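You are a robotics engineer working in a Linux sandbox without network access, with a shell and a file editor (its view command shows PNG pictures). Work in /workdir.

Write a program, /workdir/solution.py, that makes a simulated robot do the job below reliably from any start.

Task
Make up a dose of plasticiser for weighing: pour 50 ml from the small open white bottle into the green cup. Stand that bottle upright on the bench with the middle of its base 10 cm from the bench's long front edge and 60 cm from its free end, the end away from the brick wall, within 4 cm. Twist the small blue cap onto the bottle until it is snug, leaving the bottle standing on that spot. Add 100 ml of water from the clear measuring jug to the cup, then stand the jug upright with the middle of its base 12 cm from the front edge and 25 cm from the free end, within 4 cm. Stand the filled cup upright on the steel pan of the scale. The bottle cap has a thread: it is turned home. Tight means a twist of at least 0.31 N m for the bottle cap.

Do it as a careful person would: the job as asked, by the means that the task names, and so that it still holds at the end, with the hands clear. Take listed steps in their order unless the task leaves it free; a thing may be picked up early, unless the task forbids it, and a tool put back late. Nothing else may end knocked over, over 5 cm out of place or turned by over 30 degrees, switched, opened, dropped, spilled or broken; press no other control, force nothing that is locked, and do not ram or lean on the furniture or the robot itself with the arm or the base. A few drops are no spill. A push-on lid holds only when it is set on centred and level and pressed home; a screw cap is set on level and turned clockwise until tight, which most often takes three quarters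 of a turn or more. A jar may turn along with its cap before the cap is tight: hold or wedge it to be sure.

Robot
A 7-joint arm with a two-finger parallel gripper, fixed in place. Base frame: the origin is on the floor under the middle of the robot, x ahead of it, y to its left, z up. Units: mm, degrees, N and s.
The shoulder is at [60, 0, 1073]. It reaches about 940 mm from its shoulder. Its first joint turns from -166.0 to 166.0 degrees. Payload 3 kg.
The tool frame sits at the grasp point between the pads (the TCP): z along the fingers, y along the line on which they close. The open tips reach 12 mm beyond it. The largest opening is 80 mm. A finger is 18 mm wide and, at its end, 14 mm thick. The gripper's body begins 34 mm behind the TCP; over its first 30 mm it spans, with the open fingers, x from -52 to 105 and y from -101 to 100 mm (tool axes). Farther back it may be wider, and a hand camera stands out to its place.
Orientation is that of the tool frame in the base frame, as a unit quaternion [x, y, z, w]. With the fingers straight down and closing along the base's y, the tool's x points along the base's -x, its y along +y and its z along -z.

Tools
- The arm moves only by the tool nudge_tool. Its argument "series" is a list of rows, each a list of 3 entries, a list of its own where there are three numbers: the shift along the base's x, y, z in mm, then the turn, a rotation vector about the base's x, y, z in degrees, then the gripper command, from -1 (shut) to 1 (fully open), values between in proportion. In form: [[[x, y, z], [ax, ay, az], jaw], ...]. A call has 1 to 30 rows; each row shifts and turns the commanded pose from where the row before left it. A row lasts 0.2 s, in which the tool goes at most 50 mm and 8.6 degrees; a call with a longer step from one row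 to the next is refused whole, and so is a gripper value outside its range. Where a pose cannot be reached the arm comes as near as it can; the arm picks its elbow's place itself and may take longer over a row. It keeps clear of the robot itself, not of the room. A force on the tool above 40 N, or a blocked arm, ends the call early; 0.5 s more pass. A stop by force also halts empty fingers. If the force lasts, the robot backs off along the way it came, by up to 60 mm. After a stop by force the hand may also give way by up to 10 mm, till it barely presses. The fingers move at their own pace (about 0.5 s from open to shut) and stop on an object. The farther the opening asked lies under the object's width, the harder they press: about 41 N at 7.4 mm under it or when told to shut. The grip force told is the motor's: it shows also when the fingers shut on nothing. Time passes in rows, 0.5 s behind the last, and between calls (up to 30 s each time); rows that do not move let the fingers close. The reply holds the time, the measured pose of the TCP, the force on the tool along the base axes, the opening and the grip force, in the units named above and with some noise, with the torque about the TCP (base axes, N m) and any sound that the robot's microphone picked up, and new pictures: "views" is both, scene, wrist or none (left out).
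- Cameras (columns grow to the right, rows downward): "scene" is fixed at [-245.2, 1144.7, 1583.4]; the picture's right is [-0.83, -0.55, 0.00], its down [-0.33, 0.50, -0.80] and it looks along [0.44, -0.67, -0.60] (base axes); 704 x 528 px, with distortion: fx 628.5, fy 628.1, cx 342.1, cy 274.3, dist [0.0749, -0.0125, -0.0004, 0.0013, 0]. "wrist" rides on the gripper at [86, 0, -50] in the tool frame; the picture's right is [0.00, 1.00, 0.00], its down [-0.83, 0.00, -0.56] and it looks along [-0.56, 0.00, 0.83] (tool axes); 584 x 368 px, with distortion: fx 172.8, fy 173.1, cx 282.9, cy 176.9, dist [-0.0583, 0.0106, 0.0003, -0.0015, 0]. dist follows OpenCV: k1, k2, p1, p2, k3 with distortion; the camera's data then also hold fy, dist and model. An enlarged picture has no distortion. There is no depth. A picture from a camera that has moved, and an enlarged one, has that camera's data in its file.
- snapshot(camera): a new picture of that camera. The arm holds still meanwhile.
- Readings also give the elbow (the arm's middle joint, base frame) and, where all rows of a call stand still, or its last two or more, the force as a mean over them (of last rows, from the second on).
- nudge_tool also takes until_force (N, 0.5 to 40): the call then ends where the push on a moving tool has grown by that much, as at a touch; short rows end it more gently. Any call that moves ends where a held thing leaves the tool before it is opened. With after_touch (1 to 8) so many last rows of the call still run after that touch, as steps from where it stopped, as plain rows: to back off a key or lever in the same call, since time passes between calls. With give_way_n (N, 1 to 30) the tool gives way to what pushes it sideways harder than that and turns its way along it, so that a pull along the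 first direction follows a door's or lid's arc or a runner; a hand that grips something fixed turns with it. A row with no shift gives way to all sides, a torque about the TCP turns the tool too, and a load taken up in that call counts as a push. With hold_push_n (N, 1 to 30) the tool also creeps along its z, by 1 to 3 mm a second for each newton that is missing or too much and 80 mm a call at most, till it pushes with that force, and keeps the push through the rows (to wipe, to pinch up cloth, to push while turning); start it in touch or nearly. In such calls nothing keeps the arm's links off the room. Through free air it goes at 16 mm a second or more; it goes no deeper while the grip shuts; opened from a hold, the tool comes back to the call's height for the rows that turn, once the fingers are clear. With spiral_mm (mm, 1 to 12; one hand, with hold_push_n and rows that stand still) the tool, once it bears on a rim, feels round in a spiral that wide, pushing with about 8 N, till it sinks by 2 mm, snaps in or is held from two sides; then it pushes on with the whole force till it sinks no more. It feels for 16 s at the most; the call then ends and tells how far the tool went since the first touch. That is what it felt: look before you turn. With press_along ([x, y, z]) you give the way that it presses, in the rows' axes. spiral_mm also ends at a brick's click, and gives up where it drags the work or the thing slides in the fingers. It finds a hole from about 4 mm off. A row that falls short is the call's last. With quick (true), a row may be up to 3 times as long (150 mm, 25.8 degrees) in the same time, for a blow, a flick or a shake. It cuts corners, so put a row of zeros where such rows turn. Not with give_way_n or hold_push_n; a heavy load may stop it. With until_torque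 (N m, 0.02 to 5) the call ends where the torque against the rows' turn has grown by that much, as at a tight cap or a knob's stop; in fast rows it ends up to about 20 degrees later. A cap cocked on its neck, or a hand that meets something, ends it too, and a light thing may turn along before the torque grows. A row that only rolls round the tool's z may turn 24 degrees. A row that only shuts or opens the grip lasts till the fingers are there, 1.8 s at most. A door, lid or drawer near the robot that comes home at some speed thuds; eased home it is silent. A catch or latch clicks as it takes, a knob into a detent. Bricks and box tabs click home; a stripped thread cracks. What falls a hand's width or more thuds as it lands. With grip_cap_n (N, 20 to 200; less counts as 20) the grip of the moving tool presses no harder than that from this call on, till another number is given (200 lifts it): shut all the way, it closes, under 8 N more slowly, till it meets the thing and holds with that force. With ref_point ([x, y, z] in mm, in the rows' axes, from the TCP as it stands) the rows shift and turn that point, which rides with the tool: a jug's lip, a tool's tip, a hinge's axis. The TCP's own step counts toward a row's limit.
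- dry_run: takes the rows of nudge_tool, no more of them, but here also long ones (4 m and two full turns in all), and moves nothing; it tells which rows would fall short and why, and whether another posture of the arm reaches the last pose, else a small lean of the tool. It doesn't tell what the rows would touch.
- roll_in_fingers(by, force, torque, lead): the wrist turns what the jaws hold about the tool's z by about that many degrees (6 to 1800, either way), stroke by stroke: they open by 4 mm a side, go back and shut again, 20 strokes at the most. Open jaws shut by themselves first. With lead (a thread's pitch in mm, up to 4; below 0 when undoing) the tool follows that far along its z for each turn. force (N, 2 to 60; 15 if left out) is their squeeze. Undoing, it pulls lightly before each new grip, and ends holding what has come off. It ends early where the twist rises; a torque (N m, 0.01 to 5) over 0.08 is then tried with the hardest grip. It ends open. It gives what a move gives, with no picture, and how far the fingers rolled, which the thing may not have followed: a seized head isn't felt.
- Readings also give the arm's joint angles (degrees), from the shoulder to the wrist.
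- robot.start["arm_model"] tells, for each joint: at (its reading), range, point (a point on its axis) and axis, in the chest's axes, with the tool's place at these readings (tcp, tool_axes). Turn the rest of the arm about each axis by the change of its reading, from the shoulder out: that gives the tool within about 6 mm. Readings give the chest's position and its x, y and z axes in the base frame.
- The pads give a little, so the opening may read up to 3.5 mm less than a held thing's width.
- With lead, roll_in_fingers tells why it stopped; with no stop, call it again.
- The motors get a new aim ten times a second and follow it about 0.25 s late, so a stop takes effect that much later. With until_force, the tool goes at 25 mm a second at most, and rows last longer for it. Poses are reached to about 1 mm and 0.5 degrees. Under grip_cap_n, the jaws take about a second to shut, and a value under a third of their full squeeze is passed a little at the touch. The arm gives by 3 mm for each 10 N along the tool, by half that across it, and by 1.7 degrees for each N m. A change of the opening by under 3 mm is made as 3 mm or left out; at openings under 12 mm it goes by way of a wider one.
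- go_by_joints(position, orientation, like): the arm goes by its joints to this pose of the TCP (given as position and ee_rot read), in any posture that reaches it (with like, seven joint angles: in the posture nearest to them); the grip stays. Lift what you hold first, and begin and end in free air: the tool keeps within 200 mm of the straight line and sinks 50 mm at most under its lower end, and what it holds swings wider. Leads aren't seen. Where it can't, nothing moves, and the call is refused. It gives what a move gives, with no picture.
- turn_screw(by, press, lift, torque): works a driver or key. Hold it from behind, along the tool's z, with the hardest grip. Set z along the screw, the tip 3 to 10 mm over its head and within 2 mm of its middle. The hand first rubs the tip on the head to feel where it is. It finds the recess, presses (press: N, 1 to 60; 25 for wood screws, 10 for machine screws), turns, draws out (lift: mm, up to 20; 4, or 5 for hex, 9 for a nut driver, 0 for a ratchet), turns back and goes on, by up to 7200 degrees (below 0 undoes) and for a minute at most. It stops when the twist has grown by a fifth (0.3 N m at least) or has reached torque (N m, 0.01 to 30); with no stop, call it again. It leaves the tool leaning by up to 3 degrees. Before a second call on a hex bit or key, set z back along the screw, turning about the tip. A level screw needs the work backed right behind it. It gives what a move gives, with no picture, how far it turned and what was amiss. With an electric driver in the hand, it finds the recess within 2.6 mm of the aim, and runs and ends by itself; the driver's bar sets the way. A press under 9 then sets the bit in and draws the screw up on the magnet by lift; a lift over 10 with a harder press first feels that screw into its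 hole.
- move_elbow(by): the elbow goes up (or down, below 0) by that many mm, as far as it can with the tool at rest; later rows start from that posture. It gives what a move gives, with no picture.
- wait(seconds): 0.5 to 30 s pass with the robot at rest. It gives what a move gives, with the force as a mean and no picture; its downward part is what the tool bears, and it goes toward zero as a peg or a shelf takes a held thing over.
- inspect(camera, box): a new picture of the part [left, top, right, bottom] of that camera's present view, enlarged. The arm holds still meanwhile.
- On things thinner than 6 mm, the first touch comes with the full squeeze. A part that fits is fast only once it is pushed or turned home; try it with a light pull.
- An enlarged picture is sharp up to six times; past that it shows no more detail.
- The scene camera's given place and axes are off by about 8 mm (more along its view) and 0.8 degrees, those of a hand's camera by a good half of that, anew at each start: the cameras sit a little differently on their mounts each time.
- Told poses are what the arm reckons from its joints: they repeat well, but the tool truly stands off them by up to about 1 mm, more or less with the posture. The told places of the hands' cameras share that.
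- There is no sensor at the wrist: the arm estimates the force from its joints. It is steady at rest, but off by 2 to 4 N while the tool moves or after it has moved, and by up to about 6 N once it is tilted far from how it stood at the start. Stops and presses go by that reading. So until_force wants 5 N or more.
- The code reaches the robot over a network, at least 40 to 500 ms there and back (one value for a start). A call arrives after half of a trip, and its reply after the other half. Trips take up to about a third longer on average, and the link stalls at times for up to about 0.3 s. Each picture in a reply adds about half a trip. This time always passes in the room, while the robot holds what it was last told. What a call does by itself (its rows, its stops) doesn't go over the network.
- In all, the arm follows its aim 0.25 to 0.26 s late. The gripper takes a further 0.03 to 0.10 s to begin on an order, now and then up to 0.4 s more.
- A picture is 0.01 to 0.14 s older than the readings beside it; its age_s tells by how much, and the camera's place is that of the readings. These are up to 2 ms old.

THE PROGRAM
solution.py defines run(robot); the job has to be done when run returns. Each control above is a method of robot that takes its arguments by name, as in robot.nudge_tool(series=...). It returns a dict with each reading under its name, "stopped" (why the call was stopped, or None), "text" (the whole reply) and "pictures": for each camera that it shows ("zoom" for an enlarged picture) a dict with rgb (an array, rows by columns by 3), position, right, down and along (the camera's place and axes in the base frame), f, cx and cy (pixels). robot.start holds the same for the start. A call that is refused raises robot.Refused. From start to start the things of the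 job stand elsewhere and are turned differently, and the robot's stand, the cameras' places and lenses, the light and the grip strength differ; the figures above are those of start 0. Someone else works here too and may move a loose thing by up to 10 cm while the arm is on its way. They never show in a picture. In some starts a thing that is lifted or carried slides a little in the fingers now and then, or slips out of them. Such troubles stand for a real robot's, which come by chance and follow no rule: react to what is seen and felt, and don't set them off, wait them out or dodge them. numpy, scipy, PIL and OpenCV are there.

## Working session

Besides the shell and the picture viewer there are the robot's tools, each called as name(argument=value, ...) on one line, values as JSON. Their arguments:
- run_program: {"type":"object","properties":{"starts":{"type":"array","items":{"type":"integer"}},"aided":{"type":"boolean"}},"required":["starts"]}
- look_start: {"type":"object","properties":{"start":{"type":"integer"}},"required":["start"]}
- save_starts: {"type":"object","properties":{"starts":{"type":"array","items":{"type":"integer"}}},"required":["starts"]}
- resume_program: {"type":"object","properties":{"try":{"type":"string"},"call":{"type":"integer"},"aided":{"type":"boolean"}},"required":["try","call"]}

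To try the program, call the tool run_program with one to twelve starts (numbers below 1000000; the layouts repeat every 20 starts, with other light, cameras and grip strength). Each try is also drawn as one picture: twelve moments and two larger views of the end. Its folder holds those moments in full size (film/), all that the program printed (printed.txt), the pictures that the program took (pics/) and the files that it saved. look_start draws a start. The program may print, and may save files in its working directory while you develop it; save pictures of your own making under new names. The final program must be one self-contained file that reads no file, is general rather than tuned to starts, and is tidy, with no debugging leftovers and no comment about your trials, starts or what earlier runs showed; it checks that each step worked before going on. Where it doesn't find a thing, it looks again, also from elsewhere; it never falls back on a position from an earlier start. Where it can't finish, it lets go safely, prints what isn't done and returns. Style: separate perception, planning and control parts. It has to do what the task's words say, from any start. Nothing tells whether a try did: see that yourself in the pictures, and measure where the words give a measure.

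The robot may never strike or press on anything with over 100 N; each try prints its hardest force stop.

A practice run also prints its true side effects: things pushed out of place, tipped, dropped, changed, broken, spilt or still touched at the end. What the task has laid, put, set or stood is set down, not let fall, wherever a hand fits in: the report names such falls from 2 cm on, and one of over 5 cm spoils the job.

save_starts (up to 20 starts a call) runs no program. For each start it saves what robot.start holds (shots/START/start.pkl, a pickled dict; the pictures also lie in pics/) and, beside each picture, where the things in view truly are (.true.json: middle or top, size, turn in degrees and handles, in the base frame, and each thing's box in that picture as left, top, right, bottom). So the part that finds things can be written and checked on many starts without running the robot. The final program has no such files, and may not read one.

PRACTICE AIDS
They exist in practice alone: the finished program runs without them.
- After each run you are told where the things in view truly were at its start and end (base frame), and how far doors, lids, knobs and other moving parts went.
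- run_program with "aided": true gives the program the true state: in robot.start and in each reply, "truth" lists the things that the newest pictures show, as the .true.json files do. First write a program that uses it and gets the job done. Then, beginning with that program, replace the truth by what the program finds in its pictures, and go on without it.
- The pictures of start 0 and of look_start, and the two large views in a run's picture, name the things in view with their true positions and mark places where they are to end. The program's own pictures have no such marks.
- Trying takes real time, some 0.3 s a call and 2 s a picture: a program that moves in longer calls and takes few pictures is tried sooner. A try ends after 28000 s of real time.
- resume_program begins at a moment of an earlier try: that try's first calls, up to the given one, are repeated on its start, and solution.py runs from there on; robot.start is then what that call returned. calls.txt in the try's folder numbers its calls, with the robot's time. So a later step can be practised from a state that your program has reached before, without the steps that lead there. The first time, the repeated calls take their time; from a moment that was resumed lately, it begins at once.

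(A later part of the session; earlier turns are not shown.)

View /tmp/h.png

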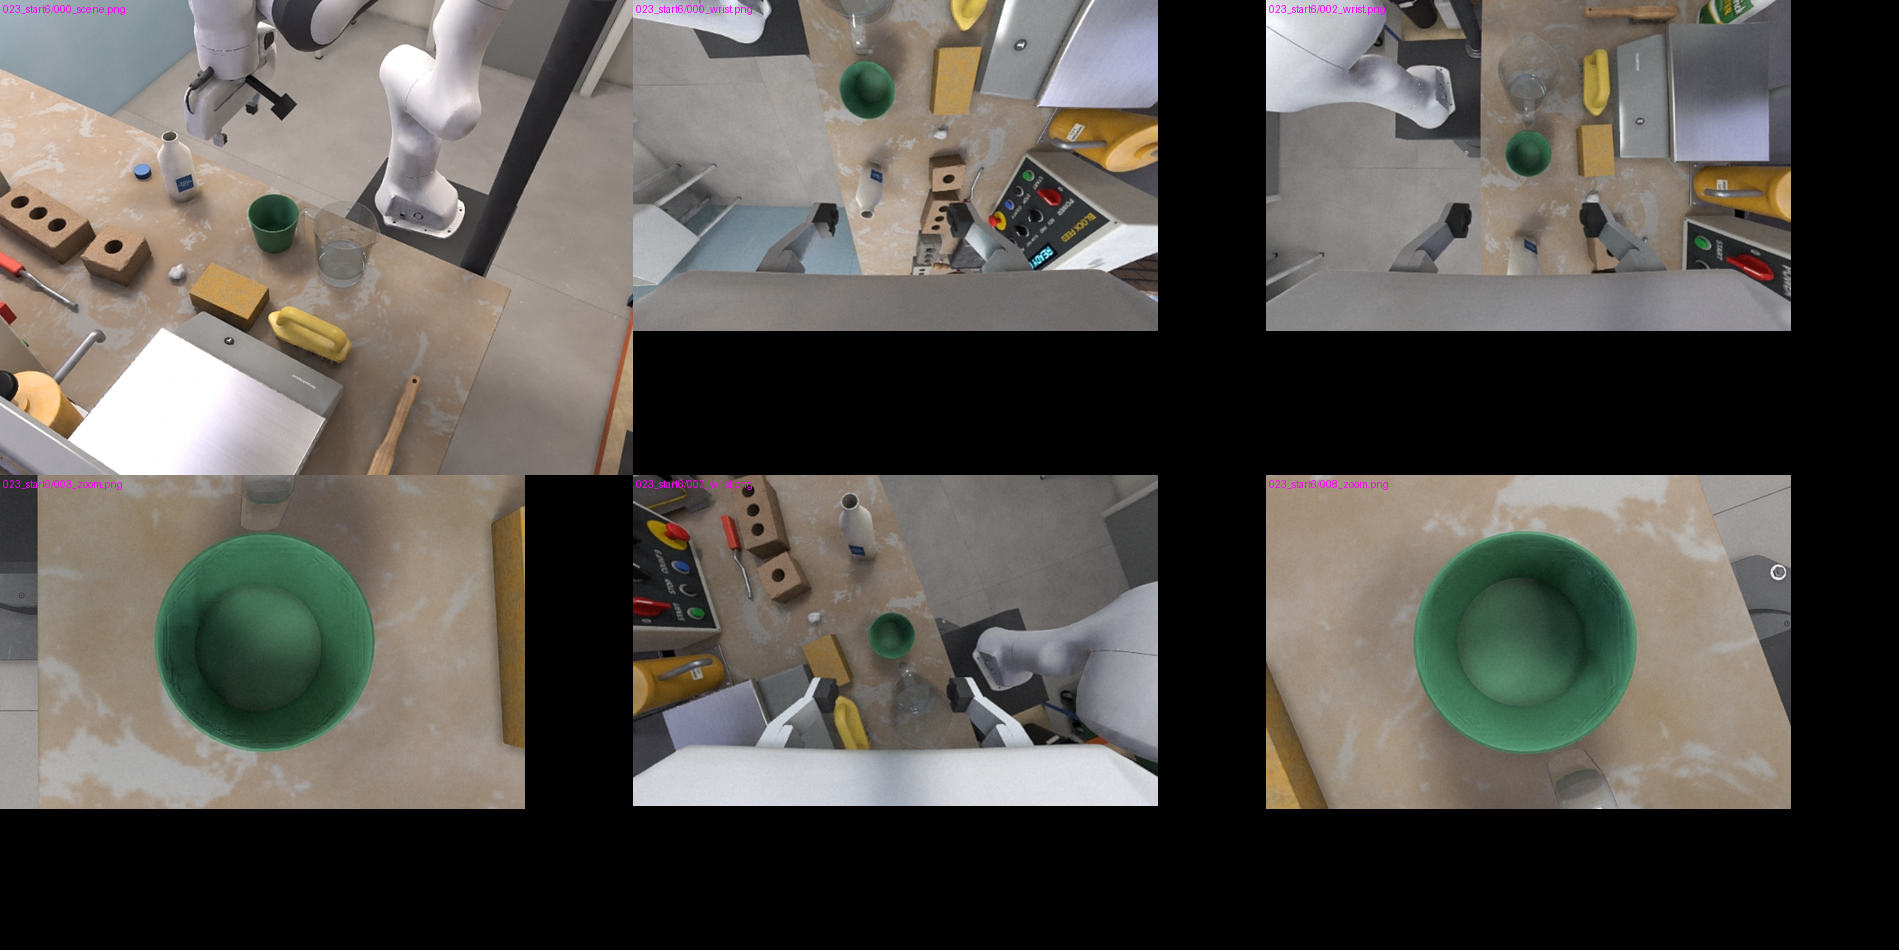

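```bash
cd /workdir && ls && ls src dev && wc -l src/* && cat src/10_model.py src/20_view.py
```

```text
dev
pics
runs
shots
solution.py
src
src_bak1
start0
dev:
__pycache__
base.py
build.py
cal.py
data.py
geo.py
kin.py
lib.py
m0.npy
mont.py
rd.py
showlog.py
tail_cal.py
tail_cap.py
tail_full.py
tail_log.py
world.py

src:
10_model.py
20_view.py
22_things.py
24_bench.py
26_close.py
30_plan.py
35_manoeuvre.py
40_control.py
45_observer.py
50_hands.py
60_job.py
   153 src/10_model.py
   199 src/20_view.py
   216 src/22_things.py
    71 src/24_bench.py
    67 src/26_close.py
   261 src/30_plan.py
   301 src/35_manoeuvre.py
   116 src/40_control.py
   181 src/45_observer.py
   419 src/50_hands.py
   119 src/60_job.py
  2103 total
"""Dose plasticiser and water into the green cup, cap the bottle and stand the cup on the scale.

The file has five parts: the known shapes, perception, planning, control, and the job itself.
Lengths are in mm, angles in degrees (joint angles in radians), volumes in ml.
"""
import collections
import copy
import itertools

import cv2
import numpy as np
from scipy.ndimage import map_coordinates
from scipy.optimize import least_squares
from scipy.spatial.transform import Rotation

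# ======================================================================================
# The task and the shapes of its things
# ======================================================================================

PLASTICISER_DOSE = 50.0
WATER_DOSE = 100.0
SPOTS = {"bottle": (600.0, 100.0), "jug": (250.0, 120.0)}       # from the bench's free end, from its front edge
SPOT_TOLERANCE = 40.0
TIGHT = 0.31                        # N m

BENCH_Z = 850.0
PAN_Z = 955.0
PAN_SIZE = (316.0, 230.0)
SCALE_FRONT = (196.0, 36.0)         # the housing's front edge: ahead of the pan's middle, over the bench

# Outlines of the round things as (radius, height) from the foot up.
OUTLINE = {
    "bottle": np.array([[35.0, 0.0], [35.0, 113.0], [16.4, 144.0], [16.4, 165.0]]),
    "cup": np.array([[39.0, 0.0], [51.85, 85.0]]),
    "jug": np.array([[50.0, 0.0], [60.0, 145.0]]),
    "cap": np.array([[19.0, 0.0], [19.0, 16.0]]),
}
HEIGHT = {name: outline[-1, 1] for name, outline in OUTLINE.items()}
INNER = {"bottle": np.array([[33.5, 3.0], [33.5, 113.0], [14.0, 144.0], [14.0, 165.0]]),
         "jug": np.array([[47.5, 4.0], [57.5, 145.0]])}
CAP_HOME = 152.0                    # the height of the cap's lower edge when it is screwed down
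THREAD_LEAD = 4.5
JUG_SPOUT = 70.5                    # the spout's tip from the jug's axis
JUG_HANDLE = (89.0, 102.5, 10.0)    # inner and outer face from the axis, half width
JUG_HANDLE_Z = (27.0, 138.0)

UP = np.array([0.0, 0.0, 1.0])


class Trouble(Exception):
    """A step did not work out."""


def heading(angle):
    """Level unit vector(s) at this angle from the base's x."""
    angle = np.radians(angle)
    return np.stack([np.cos(angle), np.sin(angle), np.zeros_like(angle)], -1)


def bearing(vector):
    return float(np.degrees(np.arctan2(vector[1], vector[0])))


def wrap(angle):
    return (angle + 180.0) % 360.0 - 180.0


def pose(position=(0.0, 0.0, 0.0), turn=(0.0, 0.0, 0.0)):
    """4 x 4 pose from a position and a rotation vector."""
    result = np.eye(4)
    result[:3, :3] = Rotation.from_rotvec(turn, degrees=True).as_matrix()
    result[:3, 3] = position
    return result


def aimed_pose(position, z, x):
    """Pose with its z along one direction and its x as near to another as can be."""
    z = np.asarray(z, float) / np.linalg.norm(z)
    x = np.asarray(x, float) - z * (z @ x)
    x /= np.linalg.norm(x)
    result = pose(position)
    result[:3, :3] = np.column_stack([x, np.cross(z, x), z])
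    return result


def stance(keys):
    """Pose(s) of a vessel from (x, y, z, yaw, tilt): its foot, where it pours to, how far it leans."""
    keys = np.asarray(keys, float)
    yaw, tilt = np.radians(keys[..., 3]), np.radians(keys[..., 4])
    cy, sy, ct, st = np.cos(yaw), np.sin(yaw), np.cos(tilt), np.sin(tilt)
    result = np.zeros(keys.shape[:-1] + (4, 4))
    result[..., :3, 0] = np.stack([cy * ct, sy * ct, -st], -1)
    result[..., :3, 1] = np.stack([-sy, cy, 0 * cy], -1)
    result[..., :3, 2] = np.stack([cy * st, sy * st, ct], -1)
    result[..., :3, 3] = keys[..., :3]
    result[..., 3, 3] = 1.0
    return result


def key_of(frame, yaw):
    """The stance nearest to a pose, its yaw taken near a given one."""
    yaw = yaw + wrap(bearing(frame[:3, 1]) - 90.0 - yaw)
    return np.r_[frame[:3, 3], yaw, np.degrees(np.arctan2(frame[:3, 2] @ heading(yaw), frame[2, 2]))]


def carried(frame, points):
    """Points given in a frame, expressed in that frame's parent."""
    return np.asarray(points, float) @ frame[:3, :3].T + frame[:3, 3]


def turn_between(start, end):
    """Rotation vector(s) in the base's axes that lead from one pose to the other."""
    relative = end[..., :3, :3] @ np.swapaxes(start[..., :3, :3], -1, -2)
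    return Rotation.from_matrix(relative.reshape(-1, 3, 3)).as_rotvec(degrees=True).reshape(relative.shape[:-1])


def blend(start, end, shares):
    """Poses on the straight way between two poses."""
    shares = np.asarray(shares, float)[:, None]
    result = np.tile(np.eye(4), (len(shares), 1, 1))
    result[:, :3, 3] = start[..., :3, 3] + shares * (end[..., :3, 3] - start[..., :3, 3])
    result[:, :3, :3] = (Rotation.from_rotvec(shares * turn_between(start, end), degrees=True).as_matrix()
                         @ start[..., :3, :3])
    return result


def circle(radius, count, start=0.0, end=360.0):
    return radius * heading(np.linspace(start, end, count, endpoint=False))


class Bench:
    """The bench's own axes: u from the free end along the front edge, v from that edge inward."""

    def __init__(self, corner, yaw):
        self.yaw = yaw
        self.frame = pose([corner[0], corner[1], BENCH_Z], [0.0, 0.0, yaw])

    def point(self, u, v, height=0.0):
        return carried(self.frame, [u, v, height])

    def local(self, points):
        return (np.asarray(points) - self.frame[:3, 3]) @ self.frame[:3, :3]


class Scene:
    """What is known of the workplace: the bench, the pan's middle, and each thing's foot and yaw."""

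    def __init__(self, bench=None):
        self.bench = bench
        self.pan = None
        self.foot = {}
        self.yaw = {}
        self.capped = False


# ======================================================================================
# Perception
# ======================================================================================

OFF_PICTURE = -100.0
FINGER_DISTANCE = 85.0              # from the hand's camera: nearer things are not hidden by the hand


class View:
    """A picture with its camera. The pictures of the hand's camera share one mount correction."""

    def __init__(self, picture, mount=None, tool=None, gap=0.0):
        self.told = aimed_pose(picture["position"], picture["along"], np.array(picture["right"], float))
        self.mount = mount
        self.lens = np.array([[picture["f"], 0.0, picture["cx"]],
                              [0.0, picture.get("fy", picture["f"]), picture["cy"]], [0.0, 0.0, 1.0]])
        self.dist = np.array(picture.get("dist", np.zeros(5)), float)
        self.levels = np.log(cv2.GaussianBlur(picture["rgb"].astype(np.float32), (0, 0), 0.7) + 8.0)
        self.flows = {}
        levels = self.levels.copy()
        self.hidden = np.zeros(levels.shape[:2], bool) if tool is None else self.hand_mask(levels.shape, tool, gap)
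        levels[self.hidden] = np.nan
        red, green, blue = np.moveaxis(levels, 2, 0)
        self.channels = {"light": (red + green + blue) / 3.0, "pale": blue, "tan": red - blue,
                         "white": 2.0 * blue - red,
                         "green": np.minimum(green - red, 2.0 * (green - blue) + 0.3),
                         "blue": np.minimum(blue - red, 2.0 * (blue - green) + 0.1)}

    @property
    def frame(self):
        return self.told if self.mount is None else self.told @ self.mount.correction

    @property
    def eye(self):
        return self.frame[:3, 3]

    def grain(self, point):
        """How many mm a pixel spans at a point."""
        return float(np.linalg.norm(point - self.eye)) / self.lens[0, 0]

    def hand_mask(self, shape, tool, gap):
        """The pixels that the fingers and the palm may cover."""
        columns, rows = np.meshgrid(np.arange(0, shape[1], 4) + 1.5, np.arange(0, shape[0], 4) + 1.5)
        camera = np.linalg.inv(tool) @ self.told
        rays = self.bearings(np.dstack([columns, rows])) @ camera[:3, :3].T
        hit = np.zeros(rows.shape, bool)
        for side in (-1.0, 1.0):
            for low, high in (((-14, gap / 2 - 5, -18), (15, gap / 2 + 22, 17)),
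                              ((-16, gap / 2 - 3, -50), (18, gap / 2 + 32, -12)),
                              ((-35, 0, -110), (37, 110, -35))):
                spans = (np.array([low, high]) * [1.0, side, 1.0] - camera[:3, 3])[:, None, None] / (rays + 1e-9)
                hit |= np.maximum(spans.min(0).max(-1), 0.0) < spans.max(0).min(-1)
        return np.kron(hit, np.ones((4, 4), bool))[:shape[0], :shape[1]]

    def without(self, mask):
        """This view with some pixels blanked out."""
        view = copy.copy(self)
        view.hidden = self.hidden | (mask > 0)
        view.channels = {key: np.where(view.hidden, np.nan, channel) for key, channel in self.channels.items()}
        return view

    def without_green(self):
        return self.without(cv2.dilate((self.channels["green"] > 0.22).astype(np.uint8), np.ones((7, 7), np.uint8)))

    def without_thing(self, name, frame):
        """This view but for where a thing in this pose shows."""
        mask = np.zeros(self.hidden.shape, np.uint8)
        rings = [self.project(carried(frame, circle(radius + 2.0, 36) + height * UP)) for radius, height in OUTLINE[name]]
        for pair in zip(rings, rings[1:]):
            pixels = np.vstack(pair)
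            pixels = pixels[(pixels != OFF_PICTURE).any(1)]
            if len(pixels) > 2:
                cv2.fillConvexPoly(mask, cv2.convexHull(pixels.round().astype(np.int32)), 1)
        return self.without(mask)

    def bearings(self, pixels):
        """Rays through pixels in the camera's own axes."""
        flat = cv2.undistortPoints(np.reshape(pixels, (-1, 1, 2)).astype(float), self.lens, self.dist)
        return np.column_stack([flat[:, 0], np.ones(len(flat))]).reshape(np.shape(pixels)[:-1] + (3,))

    def project(self, points):
        local = (points - self.eye) @ self.frame[:3, :3]
        depth = np.maximum(local[..., 2], 1e-3)
        x, y = local[..., 0] / depth, local[..., 1] / depth
        r2 = np.minimum(x * x + y * y, 6.0)
        k1, k2, p1, p2, k3 = self.dist
        gain = 1.0 + r2 * (k1 + r2 * (k2 + r2 * k3))
        x, y = (x * gain + 2 * p1 * x * y + p2 * (r2 + 2 * x * x), y * gain + p1 * (r2 + 2 * y * y) + 2 * p2 * x * y)
        pixels = np.stack([x, y], -1) * np.diag(self.lens)[:2] + self.lens[:2, 2]
        return np.where((r2 < 6.0)[..., None] & (local[..., 2:] > 1.0), pixels, OFF_PICTURE)

    def sample(self, channel, points):
        """A channel's values where these points show; NaN where they don't."""
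        pixels = self.project(points)
        return map_coordinates(self.channels[channel], [pixels[..., 1], pixels[..., 0]], order=1, cval=np.nan)

    def flow(self, scale):
        """The way of the brightness changes round each pixel, as cosine and sine of twice its angle."""
        if scale not in self.flows:
            levels = cv2.GaussianBlur(self.levels, (0, 0), 0.57)
            across, down = cv2.Sobel(levels, -1, 1, 0, scale=0.125), cv2.Sobel(levels, -1, 0, 1, scale=0.125)
            xx, yy, xy = (across * across).mean(2), (down * down).mean(2), (across * down).mean(2)
            self.flows[scale] = [cv2.GaussianBlur(part / (xx + yy + 0.012 ** 2), (0, 0), scale)
                                 for part in (xx - yy, 2.0 * xy)]
        return self.flows[scale]

    def alignment(self, points, tangents, scale):
        """From -1 to 1, how well the picture's lines run along these tangents; NaN where they don't show."""
        pixels = self.project(points)
        run = self.project(points + tangents) - pixels
        angle, places = 2.0 * np.arctan2(run[..., 1], run[..., 0]), [pixels[..., 1], pixels[..., 0]]
        cosine, sine = (map_coordinates(part, places, order=1, cval=np.nan) for part in self.flow(scale))
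        hidden = map_coordinates(self.hidden, places, order=0) & (np.linalg.norm(points - self.eye, axis=-1) > FINGER_DISTANCE)
        return np.where(hidden, np.nan, -cosine * np.cos(angle) - sine * np.sin(angle))


def grid(frame, xs, ys):
    """Points of a frame's level plane, rows along y and columns along x."""
    x, y = np.meshgrid(xs, ys)
    return carried(frame, np.dstack([x, y, np.zeros_like(x)]))


def smoothed(chart, sigma):
    """Gaussian mean of a chart that has gaps."""
    known = np.isfinite(chart)
    total, weight = (cv2.GaussianBlur(layer.astype(np.float32), (0, 0), sigma)
                     for layer in (np.where(known, chart, 0.0), known))
    return np.where(known, total / np.maximum(weight, 1e-6), np.nan)


class Mount:
    """How the hand's camera sits off its told place, learnt from the marks on the bench top."""

    PATCH, REACH, GRAIN = 12, 11, 1.5       # half a patch and how far it is sought, in cells; mm a cell

    def __init__(self):
        self.error = np.zeros(6)
        self.correction = np.eye(4)
        self.views = []
        self.links = []

    def chart(self, view, bench):
        points = grid(bench.frame, np.arange(0.0, 1100.0, self.GRAIN), np.arange(0.0, 300.0, self.GRAIN))
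        chart = view.sample("pale", points)
        drop = view.eye - points
        chart[np.linalg.norm(drop, axis=2) ** 2 / drop[..., 2] / view.lens[0, 0] > 3.2] = np.nan
        return points, (smoothed(chart, 0.8) - smoothed(chart, 5.0)).astype(np.float32)

    def matches(self, first, second):
        """Cells of one chart and where the other shows the same marks."""
        half, wide = self.PATCH, self.PATCH + self.REACH
        usable = [cv2.erode(np.isfinite(chart).astype(np.uint8), np.ones((2 * size + 1,) * 2, np.uint8), borderValue=0)
                  for chart, size in ((first, half), (second, wide))]
        pairs = []
        for row, column in np.argwhere((usable[0] & usable[1])[::half, ::half]) * half:
            fit = cv2.matchTemplate(second[row - wide:row + wide + 1, column - wide:column + wide + 1],
                                    first[row - half:row + half + 1, column - half:column + half + 1],
                                    cv2.TM_CCOEFF_NORMED)
            i, j = np.unravel_index(np.argmax(fit), fit.shape)
            if fit[i, j] < 0.75 or not (0 < i < 2 * self.REACH and 0 < j < 2 * self.REACH):
                continue
            top = fit[i - 1:i + 2, j - 1:j + 2]
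            mixed = (top[0, 0] + top[2, 2] - top[0, 2] - top[2, 0]) / 4.0
            bend = np.array([[top[0, 1] + top[2, 1] - 2 * top[1, 1], mixed], [mixed, top[1, 0] + top[1, 2] - 2 * top[1, 1]]])
            if np.linalg.eigvalsh(bend).max() < -0.04:
                fine = -np.linalg.solve(bend, [(top[2, 1] - top[0, 1]) / 2.0, (top[1, 2] - top[1, 0]) / 2.0])
                pairs.append([[row, column], [row + i - self.REACH + fine[0], column + j - self.REACH + fine[1]]])
        return np.reshape(pairs, (-1, 2, 2))

    def learn(self, views, bench):
        """Match these views with the earlier ones and with each other, then fit the mount anew."""
        charts = [self.chart(view, bench)[1] for view in self.views]
        for view in views:
            chart = self.chart(view, bench)[1]
            for other, other_chart in zip(self.views, charts):
                cells = self.matches(other_chart, chart) if np.abs(other.told - view.told).max() > 0.05 else []
                if len(cells) >= 4:
                    points = carried(bench.frame, np.dstack([cells[..., ::-1] * self.GRAIN, 0.0 * cells[..., 0]]))
                    self.links.append([(each.told, each.bearings(each.project(points[:, k])))
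                                       for k, each in enumerate((other, view))])
            self.views.append(view)
            charts.append(chart)
        for loss, scale in (("soft_l1", 1.0), ("cauchy", 0.4)):
            self.error = least_squares(self.misfit, self.error, loss=loss, f_scale=scale).x
        self.correction = pose(self.error[:3], self.error[3:])

    def misfit(self, error):
        """How far the two sightings of each mark lie apart on the bench, and a pull toward no error."""
        parts = [error / [8.0, 8.0, 8.0, 1.0, 1.0, 1.0] * 0.3]
        for link in self.links:
            places = []
            for told, bearings in link:
                frame = told @ pose(error[:3], error[3:])
                rays = bearings @ frame[:3, :3].T
                places.append(frame[:2, 3] + rays[:, :2] * (BENCH_Z - frame[2, 3]) / rays[:, 2:])
            parts.append((places[0] - places[1]).ravel())
        return np.concatenate(parts)
```

```bash
cd /workdir && cat src/22_things.py src/24_bench.py
```

```text
# ---- finding the round things

# Rings that give a thing away from above: channel, height, (radius, weight) pairs, the contrast that counts fully.
RINGS = {
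    "cup": [("green", 85.0, ((46.0, 1.0), (58.0, -1.0)), 0.3), ("green", 85.0, ((25.0, 1.0), (85.0, -1.0)), 0.3)],
    "cap": [("blue", 16.0, ((14.0, 1.0), (25.0, -1.0)), 0.4)],
    "bottle": [("light", 160.0, ((6.0, -1.0), (16.0, 1.0)), 1.0), ("pale", 113.0, ((31.0, 1.0), (40.0, -1.0)), 0.25)],
}
# The channel in which a thing stands out from its ground, the contrast that counts fully, the height it shows from.
STANDS_OUT = {"cup": ("green", 0.45, 45.0), "cap": ("blue", 0.8, 0.0), "bottle": ("white", 0.3, 0.0)}
LEAST_SUPPORT = {"cup": 0.5, "cap": 0.55, "bottle": 0.55, "jug": 0.4}
JUG_RIM = np.array([[0, 70.0], [6, 69.3], [12, 66.6], [18, 63.9], [24, 61.5], [30, 60.1], [38, 59.3], [48, 58.9]])
MOUTH_RADIUS = 14.8


def placed(points, frames):
    """Points of a thing with the thing in each of these poses: (poses, points, 3)."""
    return points @ np.swapaxes(frames[:, :3, :3], 1, 2) + frames[:, None, :3, 3]


class Edge:
    """Points along an edge of a thing, and how a channel changes across it."""

    STEP = ((-1.0, 1.0), (1.0, -1.0))
    LINE = ((-1.0, -0.6), (0.0, 1.0), (1.0, -0.4))

    def __init__(self, channel, points, outward, full, taps=STEP, signed=True):
        self.channel, self.points, self.outward = channel, points, outward
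        self.full, self.taps, self.signed = full, taps, signed

    def evidence(self, view, frames, width):
        """From -1 to 1 for each point (NaN if unseen), with the thing in each of these poses."""
        contrast = sum(weight * view.sample(self.channel, placed(self.points + offset * width * self.outward, frames))
                       for offset, weight in self.taps)
        return np.tanh((contrast if self.signed else np.abs(contrast)) / self.full * 1.2)


class Contour:
    """Points along lines of a thing that show by their direction alone, whatever their colour."""

    def __init__(self, lines):
        self.points = np.vstack([(line[1:] + line[:-1]) / 2.0 for line in lines])
        self.tangents = np.vstack([np.diff(line, axis=0) / 4.0 for line in lines])

    def keep(self, chosen):
        self.points, self.tangents = self.points[chosen], self.tangents[chosen]
        return self

    def evidence(self, view, frames, scale):
        return view.alignment(placed(self.points, frames), self.tangents @ np.swapaxes(frames[:, :3, :3], 1, 2), scale)


def support(view, edges, frames, width, shown=0.4):
    """Mean evidence of the edges' visible points, less where under this share of them shows."""
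    evidence = np.concatenate([edge.evidence(view, frames, width) for edge in edges], 1)
    return np.nansum(evidence, 1) / np.maximum(np.isfinite(evidence).sum(1), shown * evidence.shape[1])


def is_hidden(name, points, eye, reach):
    """Whether the lines of sight through these points pass through the thing, within this reach of them."""
    sights = (eye - points) / np.linalg.norm(eye - points, axis=1, keepdims=True)
    along = points[:, None] + reach[:, None] * sights[:, None]
    radius = np.interp(along[..., 2], OUTLINE[name][:, 1], OUTLINE[name][:, 0], left=0.0, right=0.0)
    return (np.hypot(along[..., 0], along[..., 1]) < radius).any(1)


def flanks(name, eye, spacing):
    """The lines where a round thing's wall turns away from an eye in the thing's frame."""
    lines = []
    for (r0, h0), (r1, h1) in zip(OUTLINE[name], OUTLINE[name][1:]):
        cosine = (r0 + (r1 - r0) / (h1 - h0) * (eye[2] - h0)) / max(np.hypot(*eye[:2]), 1e-6)
        for side in (-1.0, 1.0) if abs(cosine) < 1.0 else ():
            radial = heading(bearing(eye) + side * np.degrees(np.arccos(cosine)))
            lines.append(np.linspace(r0 * radial + h0 * UP, r1 * radial + h1 * UP, int((h1 - h0) / spacing) + 2)[1:-1])
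    return lines


def silhouette(name, eye):
    """The edge between a round thing and its ground, for an eye in the thing's frame."""
    channel, full, lowest = STANDS_OUT[name]
    count = 48 if name == "cap" else 72
    points = np.vstack([circle(radius, count) + height * UP for radius, height in OUTLINE[name]] + flanks(name, eye, 5.0))
    outward = heading(np.degrees(np.arctan2(points[:, 1], points[:, 0])))
    facing = np.abs((outward * (eye - points)).sum(1)) / np.linalg.norm(eye - points, axis=1)
    free = ~is_hidden(name, points + 1.5 * outward, eye, np.arange(-200.0, 200.0)) & (facing < 0.85) & (points[:, 2] >= lowest)
    return Edge(channel, points[free], outward[free], full)


def jug_rim(angles):
    return np.interp(np.abs(wrap(angles)), *JUG_RIM.T)[:, None] * heading(angles) + HEIGHT["jug"] * UP


def ring(radius, height, count):
    return radius * heading(np.linspace(0.0, 360.0, count + 1)) + height * UP


def jug_lines():
    handle = [np.linspace([-90.0, y, 132.0], [-62.0, y, 132.0], 12) for y in (-9.0, 9.0)]
    return handle + [jug_rim(np.linspace(0.0, 360.0, 145)), ring(50.0, 1.0, 48)]


def contour_of(name, eye):
    """The lines of a thing that show to an eye in the thing's frame."""
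    if name == "jug":
        return Contour(flanks(name, eye, 3.0) + jug_lines())
    contour = Contour(flanks(name, eye, 3.0) + [ring(radius, height, 2 * int(radius + 6.0)) for radius, height in OUTLINE[name]])
    return contour.keep(~is_hidden(name, contour.points * [1.03, 1.03, 1.0], eye, np.arange(3.0, 200.0)))


def jug_marks():
    """The edges that tell which way the jug points: its rim with the spout, and its handle."""
    rim = jug_rim(np.r_[np.arange(-45.0, 45.0, 2.5), np.arange(45.0, 315.0, 5.0)])
    outward = np.cross(np.roll(rim, -1, 0) - np.roll(rim, 1, 0), UP)
    outward /= np.linalg.norm(outward, axis=1, keepdims=True)
    sides = np.array([[x, y, 135.0] for x in np.arange(-92.0, -63.0, 2.5) for y in (-JUG_HANDLE[2], JUG_HANDLE[2])])
    return [Edge("light", rim, outward, 0.06, Edge.LINE),
            Edge("pale", sides, sides * [0.0, 1.0 / JUG_HANDLE[2], 0.0], 0.12, signed=False)]


def eye_in(frame, view):
    return carried(np.linalg.inv(frame), view.eye)


def best_of(rate, start, steps, count=3, rounds=4):
    """Coarse-to-fine search on a grid round a start: (best point, its rating)."""
    best, steps = np.array(start, float), np.array(steps, float)
    for _ in range(rounds):
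        spans = [np.arange(-count, count + 1) * step if step else [0.0] for step in steps]
        tried = best + np.array(list(itertools.product(*spans)))
        ratings = rate(tried)
        best, steps, count = tried[np.argmax(ratings)], steps / 2.5, 2
    return best, float(ratings.max())


def fit_jug(view, foot, yaw, reach):
    """Fit the jug near this foot, seeking its yaw all round if none is given: (foot, yaw, support)."""
    key = np.r_[foot, yaw or 0.0, 0.0]
    grain = view.grain(foot + HEIGHT["jug"] * UP)
    scale, step = (1.2, 2.0 * grain) if grain > 0.8 else (2.0, 2.0)

    def lines(keys):
        return support(view, [contour_of("jug", eye_in(stance(key), view))], stance(keys), scale, 0.5)

    def all_round(keys):
        return (support(view, jug_marks(), stance(keys), max(2.2, 1.7 * grain), 0.85)
                + 1.5 * support(view, [Contour(jug_lines())], stance(keys), scale, 0.85))

    key, _ = best_of(lines, key, [step, step, 0, 0, 0], int(np.ceil(reach / step)), 2)
    if yaw is None:
        shifts = np.arange(-2.0, 2.5) * 0.9 * step
        turned = key + np.array(list(itertools.product(shifts, shifts, [0.0], np.arange(0.0, 360.0, 5.0), [0.0])))
        key, _ = best_of(all_round, turned[np.argmax(all_round(turned))], [1.0, 1.0, 0, 1.5, 0], 2, 2)
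    else:
        key, _ = best_of(lines, key, [1.0, 1.0, 0, 3.0, 0], 3, 2)
    return key[:3], key[3], float(lines(key[None])[0])


def fit_thing(view, name, foot, yaw=None, reach=6.0):
    """Fit an upright thing near this foot: (foot, yaw, support)."""
    if name == "jug":
        return fit_jug(view.without_green(), foot, yaw, reach)
    key = np.r_[foot, 0.0, 0.0]
    edges = [silhouette(name, view.eye - foot)]
    width = max(1.0, 1.7 * view.grain(foot + HEIGHT[name] * UP))
    key, rating = best_of(lambda keys: support(view, edges, stance(keys), width, 0.5),
                          key, [0.8 * width, 0.8 * width, 0, 0, 0], int(np.ceil(reach / 0.8 / width)), 4)
    return key[:3], 0.0, rating


def ring_map(view, name, frame, xs, ys):
    """How much each cell of a level grid looks like the foot of this thing."""
    cell = xs[1] - xs[0]
    pad = int(90.0 / cell)
    wide = grid(frame, *[np.arange(-pad, len(each) + pad) * cell + each[0] for each in (xs, ys)])

    def moved(chart, offset):
        column, row = np.round(offset[:2] / cell).astype(int) + pad
        return chart[row:row + len(ys), column:column + len(xs)]

    votes = []
    if name == "jug":
        view = view.without_green()
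        for radius, height in ((JUG_RIM[-1, 1], HEIGHT["jug"]), OUTLINE["jug"][0]):
            for angle in np.arange(0.0, 180.0, 12.0):
                chart = view.alignment(wide + height * UP, frame[:3, :3] @ heading(angle + 90.0), 1.2)
                votes += [moved(chart, side * radius * heading(angle)) for side in (-1.0, 1.0)]
    for channel, height, taps, full in RINGS.get(name, ()):
        chart = view.sample(channel, wide + height * UP)
        votes += [np.clip(sum(weight * moved(chart, radius * radial) for radius, weight in taps) / full, -1.0, 1.0)
                  for radial in circle(1.0, 40)]
    return np.nan_to_num(votes).mean(0)


def likely_feet(view, name, frame, xs, ys, count=3):
    """The best matches for a thing in a region of a level frame, the best first: (foot, yaw, support)."""
    ratings = ring_map(view, name, frame, xs, ys)
    feet = grid(frame, xs, ys)
    found = []
    for _ in range(count):
        foot = feet[np.unravel_index(np.argmax(ratings), ratings.shape)]
        found.append(fit_thing(view, name, foot, reach=12.0))
        ratings = np.where(np.linalg.norm(feet - foot, axis=2) < 30.0, -1.0, ratings)
    return sorted(found, key=lambda each: -each[2])


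def has_dark_mouth(view, foot):
    """Whether the top of a bottle at this foot shows an opening."""
    top = foot + HEIGHT["bottle"] * UP
    away = (top - view.eye) * [1.0, 1.0, 0.0] / (view.eye[2] - top[2])
    if np.linalg.norm(away) > 0.8:
        return True
    inside = view.sample("light", top - 9.0 * away + circle(3.0, 8))
    rim = view.sample("light", top + circle(MOUTH_RADIUS, 24))
    return bool(np.nanmedian(np.r_[rim, -9.0]) - np.nanmedian(np.r_[inside, 9.0]) > 0.5)


# ---- finding the bench and the pan

def line_edge(channel, start, end, outward, full, signed=True):
    points = np.linspace(start, end, int(np.linalg.norm(np.subtract(end, start)) / 10.0) + 1)
    return Edge(channel, points, np.tile(outward, (len(points), 1)), full, signed=signed)


def front_edge(first, last):
    return line_edge("tan", [first, 0.0, 0.0], [last, 0.0, 0.0], [0.0, -1.0, 0.0], 0.15)


def find_front(view, cup):
    """The bench's front edge, between the robot and the cup: (bench with its corner abreast of the cup, support)."""
    edges = [front_edge(-300.0, 500.0)]

    def frames(tried):
        keys = np.zeros((len(tried), 5))
        keys[:, :3], keys[:, 3] = cup - tried[:, :1] * heading(tried[:, 1] + 90.0), tried[:, 1]
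        return stance(keys)

    across = bearing(cup - ARM_FOOT) - 90.0
    tried = np.array(list(itertools.product(np.arange(30.0, 360.0, 6.0), across + np.arange(-84.0, 85.0, 2.0))))
    best = tried[np.argmax(support(view, edges, frames(tried), 12.0))]
    best, rating = best_of(lambda each: support(view, edges, frames(each), 5.0), best, [3.0, 0.7], 5)
    return Bench(frames(best[None])[0, :3, 3], wrap(best[1])), rating


def find_corner(views, bench):
    """The bench with its corner moved along the front edge to the free end, and the support for that."""
    ends = [line_edge("tan", [0.0, 12.0, 0.0], [0.0, 330.0, 0.0], [-1.0, 0.0, 0.0], 0.15)]
    tried = np.arange(-900.0, -60.0, 2.0)
    frames = np.array([bench.frame @ pose([u, 0.0, 0.0]) for u in tried])
    ratings = sum(support(view, ends, frames, 7.0) + 0.3 * support(view, [front_edge(10.0, 150.0)], frames, 7.0)
                  - 0.3 * np.maximum(support(view, [front_edge(-150.0, -10.0)], frames, 7.0), 0.0) for view in views)
    ratings = np.convolve(ratings, np.ones(5) / 5.0, "same") / len(views)
    return Bench(frames[np.argmax(ratings), :3, 3], bench.yaw), float(ratings.max())


def find_pan(views, bench):
    """The middle of the scale's pan and the support for it."""
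    wide, deep = PAN_SIZE[0] / 2, PAN_SIZE[1] / 2
    ahead, below = SCALE_FRONT[0], SCALE_FRONT[1] - (PAN_Z - BENCH_Z)
    edges = [line_edge("light", [-wide, y, 0.0], [wide, y, 0.0], [0.0, 1.0, 0.0], 0.25, signed=False) for y in (-deep, deep)]
    edges += [line_edge("tan", [x, -deep, 0.0], [x, deep / 2, 0.0], [-np.sign(x), 0.0, 0.0], 0.12) for x in (-wide, wide)]
    edges.append(line_edge("tan", [-wide, -ahead, below], [wide, -ahead, below], [0.0, 1.0, 0.0], 0.12))

    def rate(tried, width):
        keys = np.column_stack([carried(bench.frame, np.column_stack([tried[:, :2], np.full(len(tried), PAN_Z - BENCH_Z)])),
                                bench.yaw + tried[:, 2], np.zeros(len(tried))])
        return sum(support(view, edges, stance(keys), width, 0.85) for view in views) / len(views)

    tried = np.array(list(itertools.product(np.arange(150.0, 650.0, 6.0), np.arange(420.0, 720.0, 6.0), [0.0])))
    starts = tried[np.argsort(-rate(tried, 6.0))[:12]]
    best, rating = max((best_of(lambda each: rate(each, 3.5), start, [3.0, 3.0, 1.5], 2, 2) for start in starts),
                       key=lambda found: found[1])
    return bench.point(best[0], best[1], PAN_Z - BENCH_Z), rating


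def refit_bench(views, bench):
    """The bench's corner and yaw that fit its edges best in all these pictures."""
    edges = [line_edge("tan", [10.0, 0.0, 0.0], [900.0, 0.0, 0.0], [0.0, -1.0, 0.0], 0.5),
             line_edge("tan", [0.0, 10.0, 0.0], [0.0, 330.0, 0.0], [-1.0, 0.0, 0.0], 0.5)]

    def frames(tried):
        return np.array([bench.frame @ pose([u, v, 0.0], [0.0, 0.0, turn]) for u, v, turn in tried])

    best, _ = best_of(lambda tried: sum(support(view, edges, frames(tried), 3.0, 1.0) for view in views),
                      np.zeros(3), [3.0, 3.0, 0.3], 6, 3)
    return Bench(frames([best])[0, :3, 3], bench.yaw + best[2])
```

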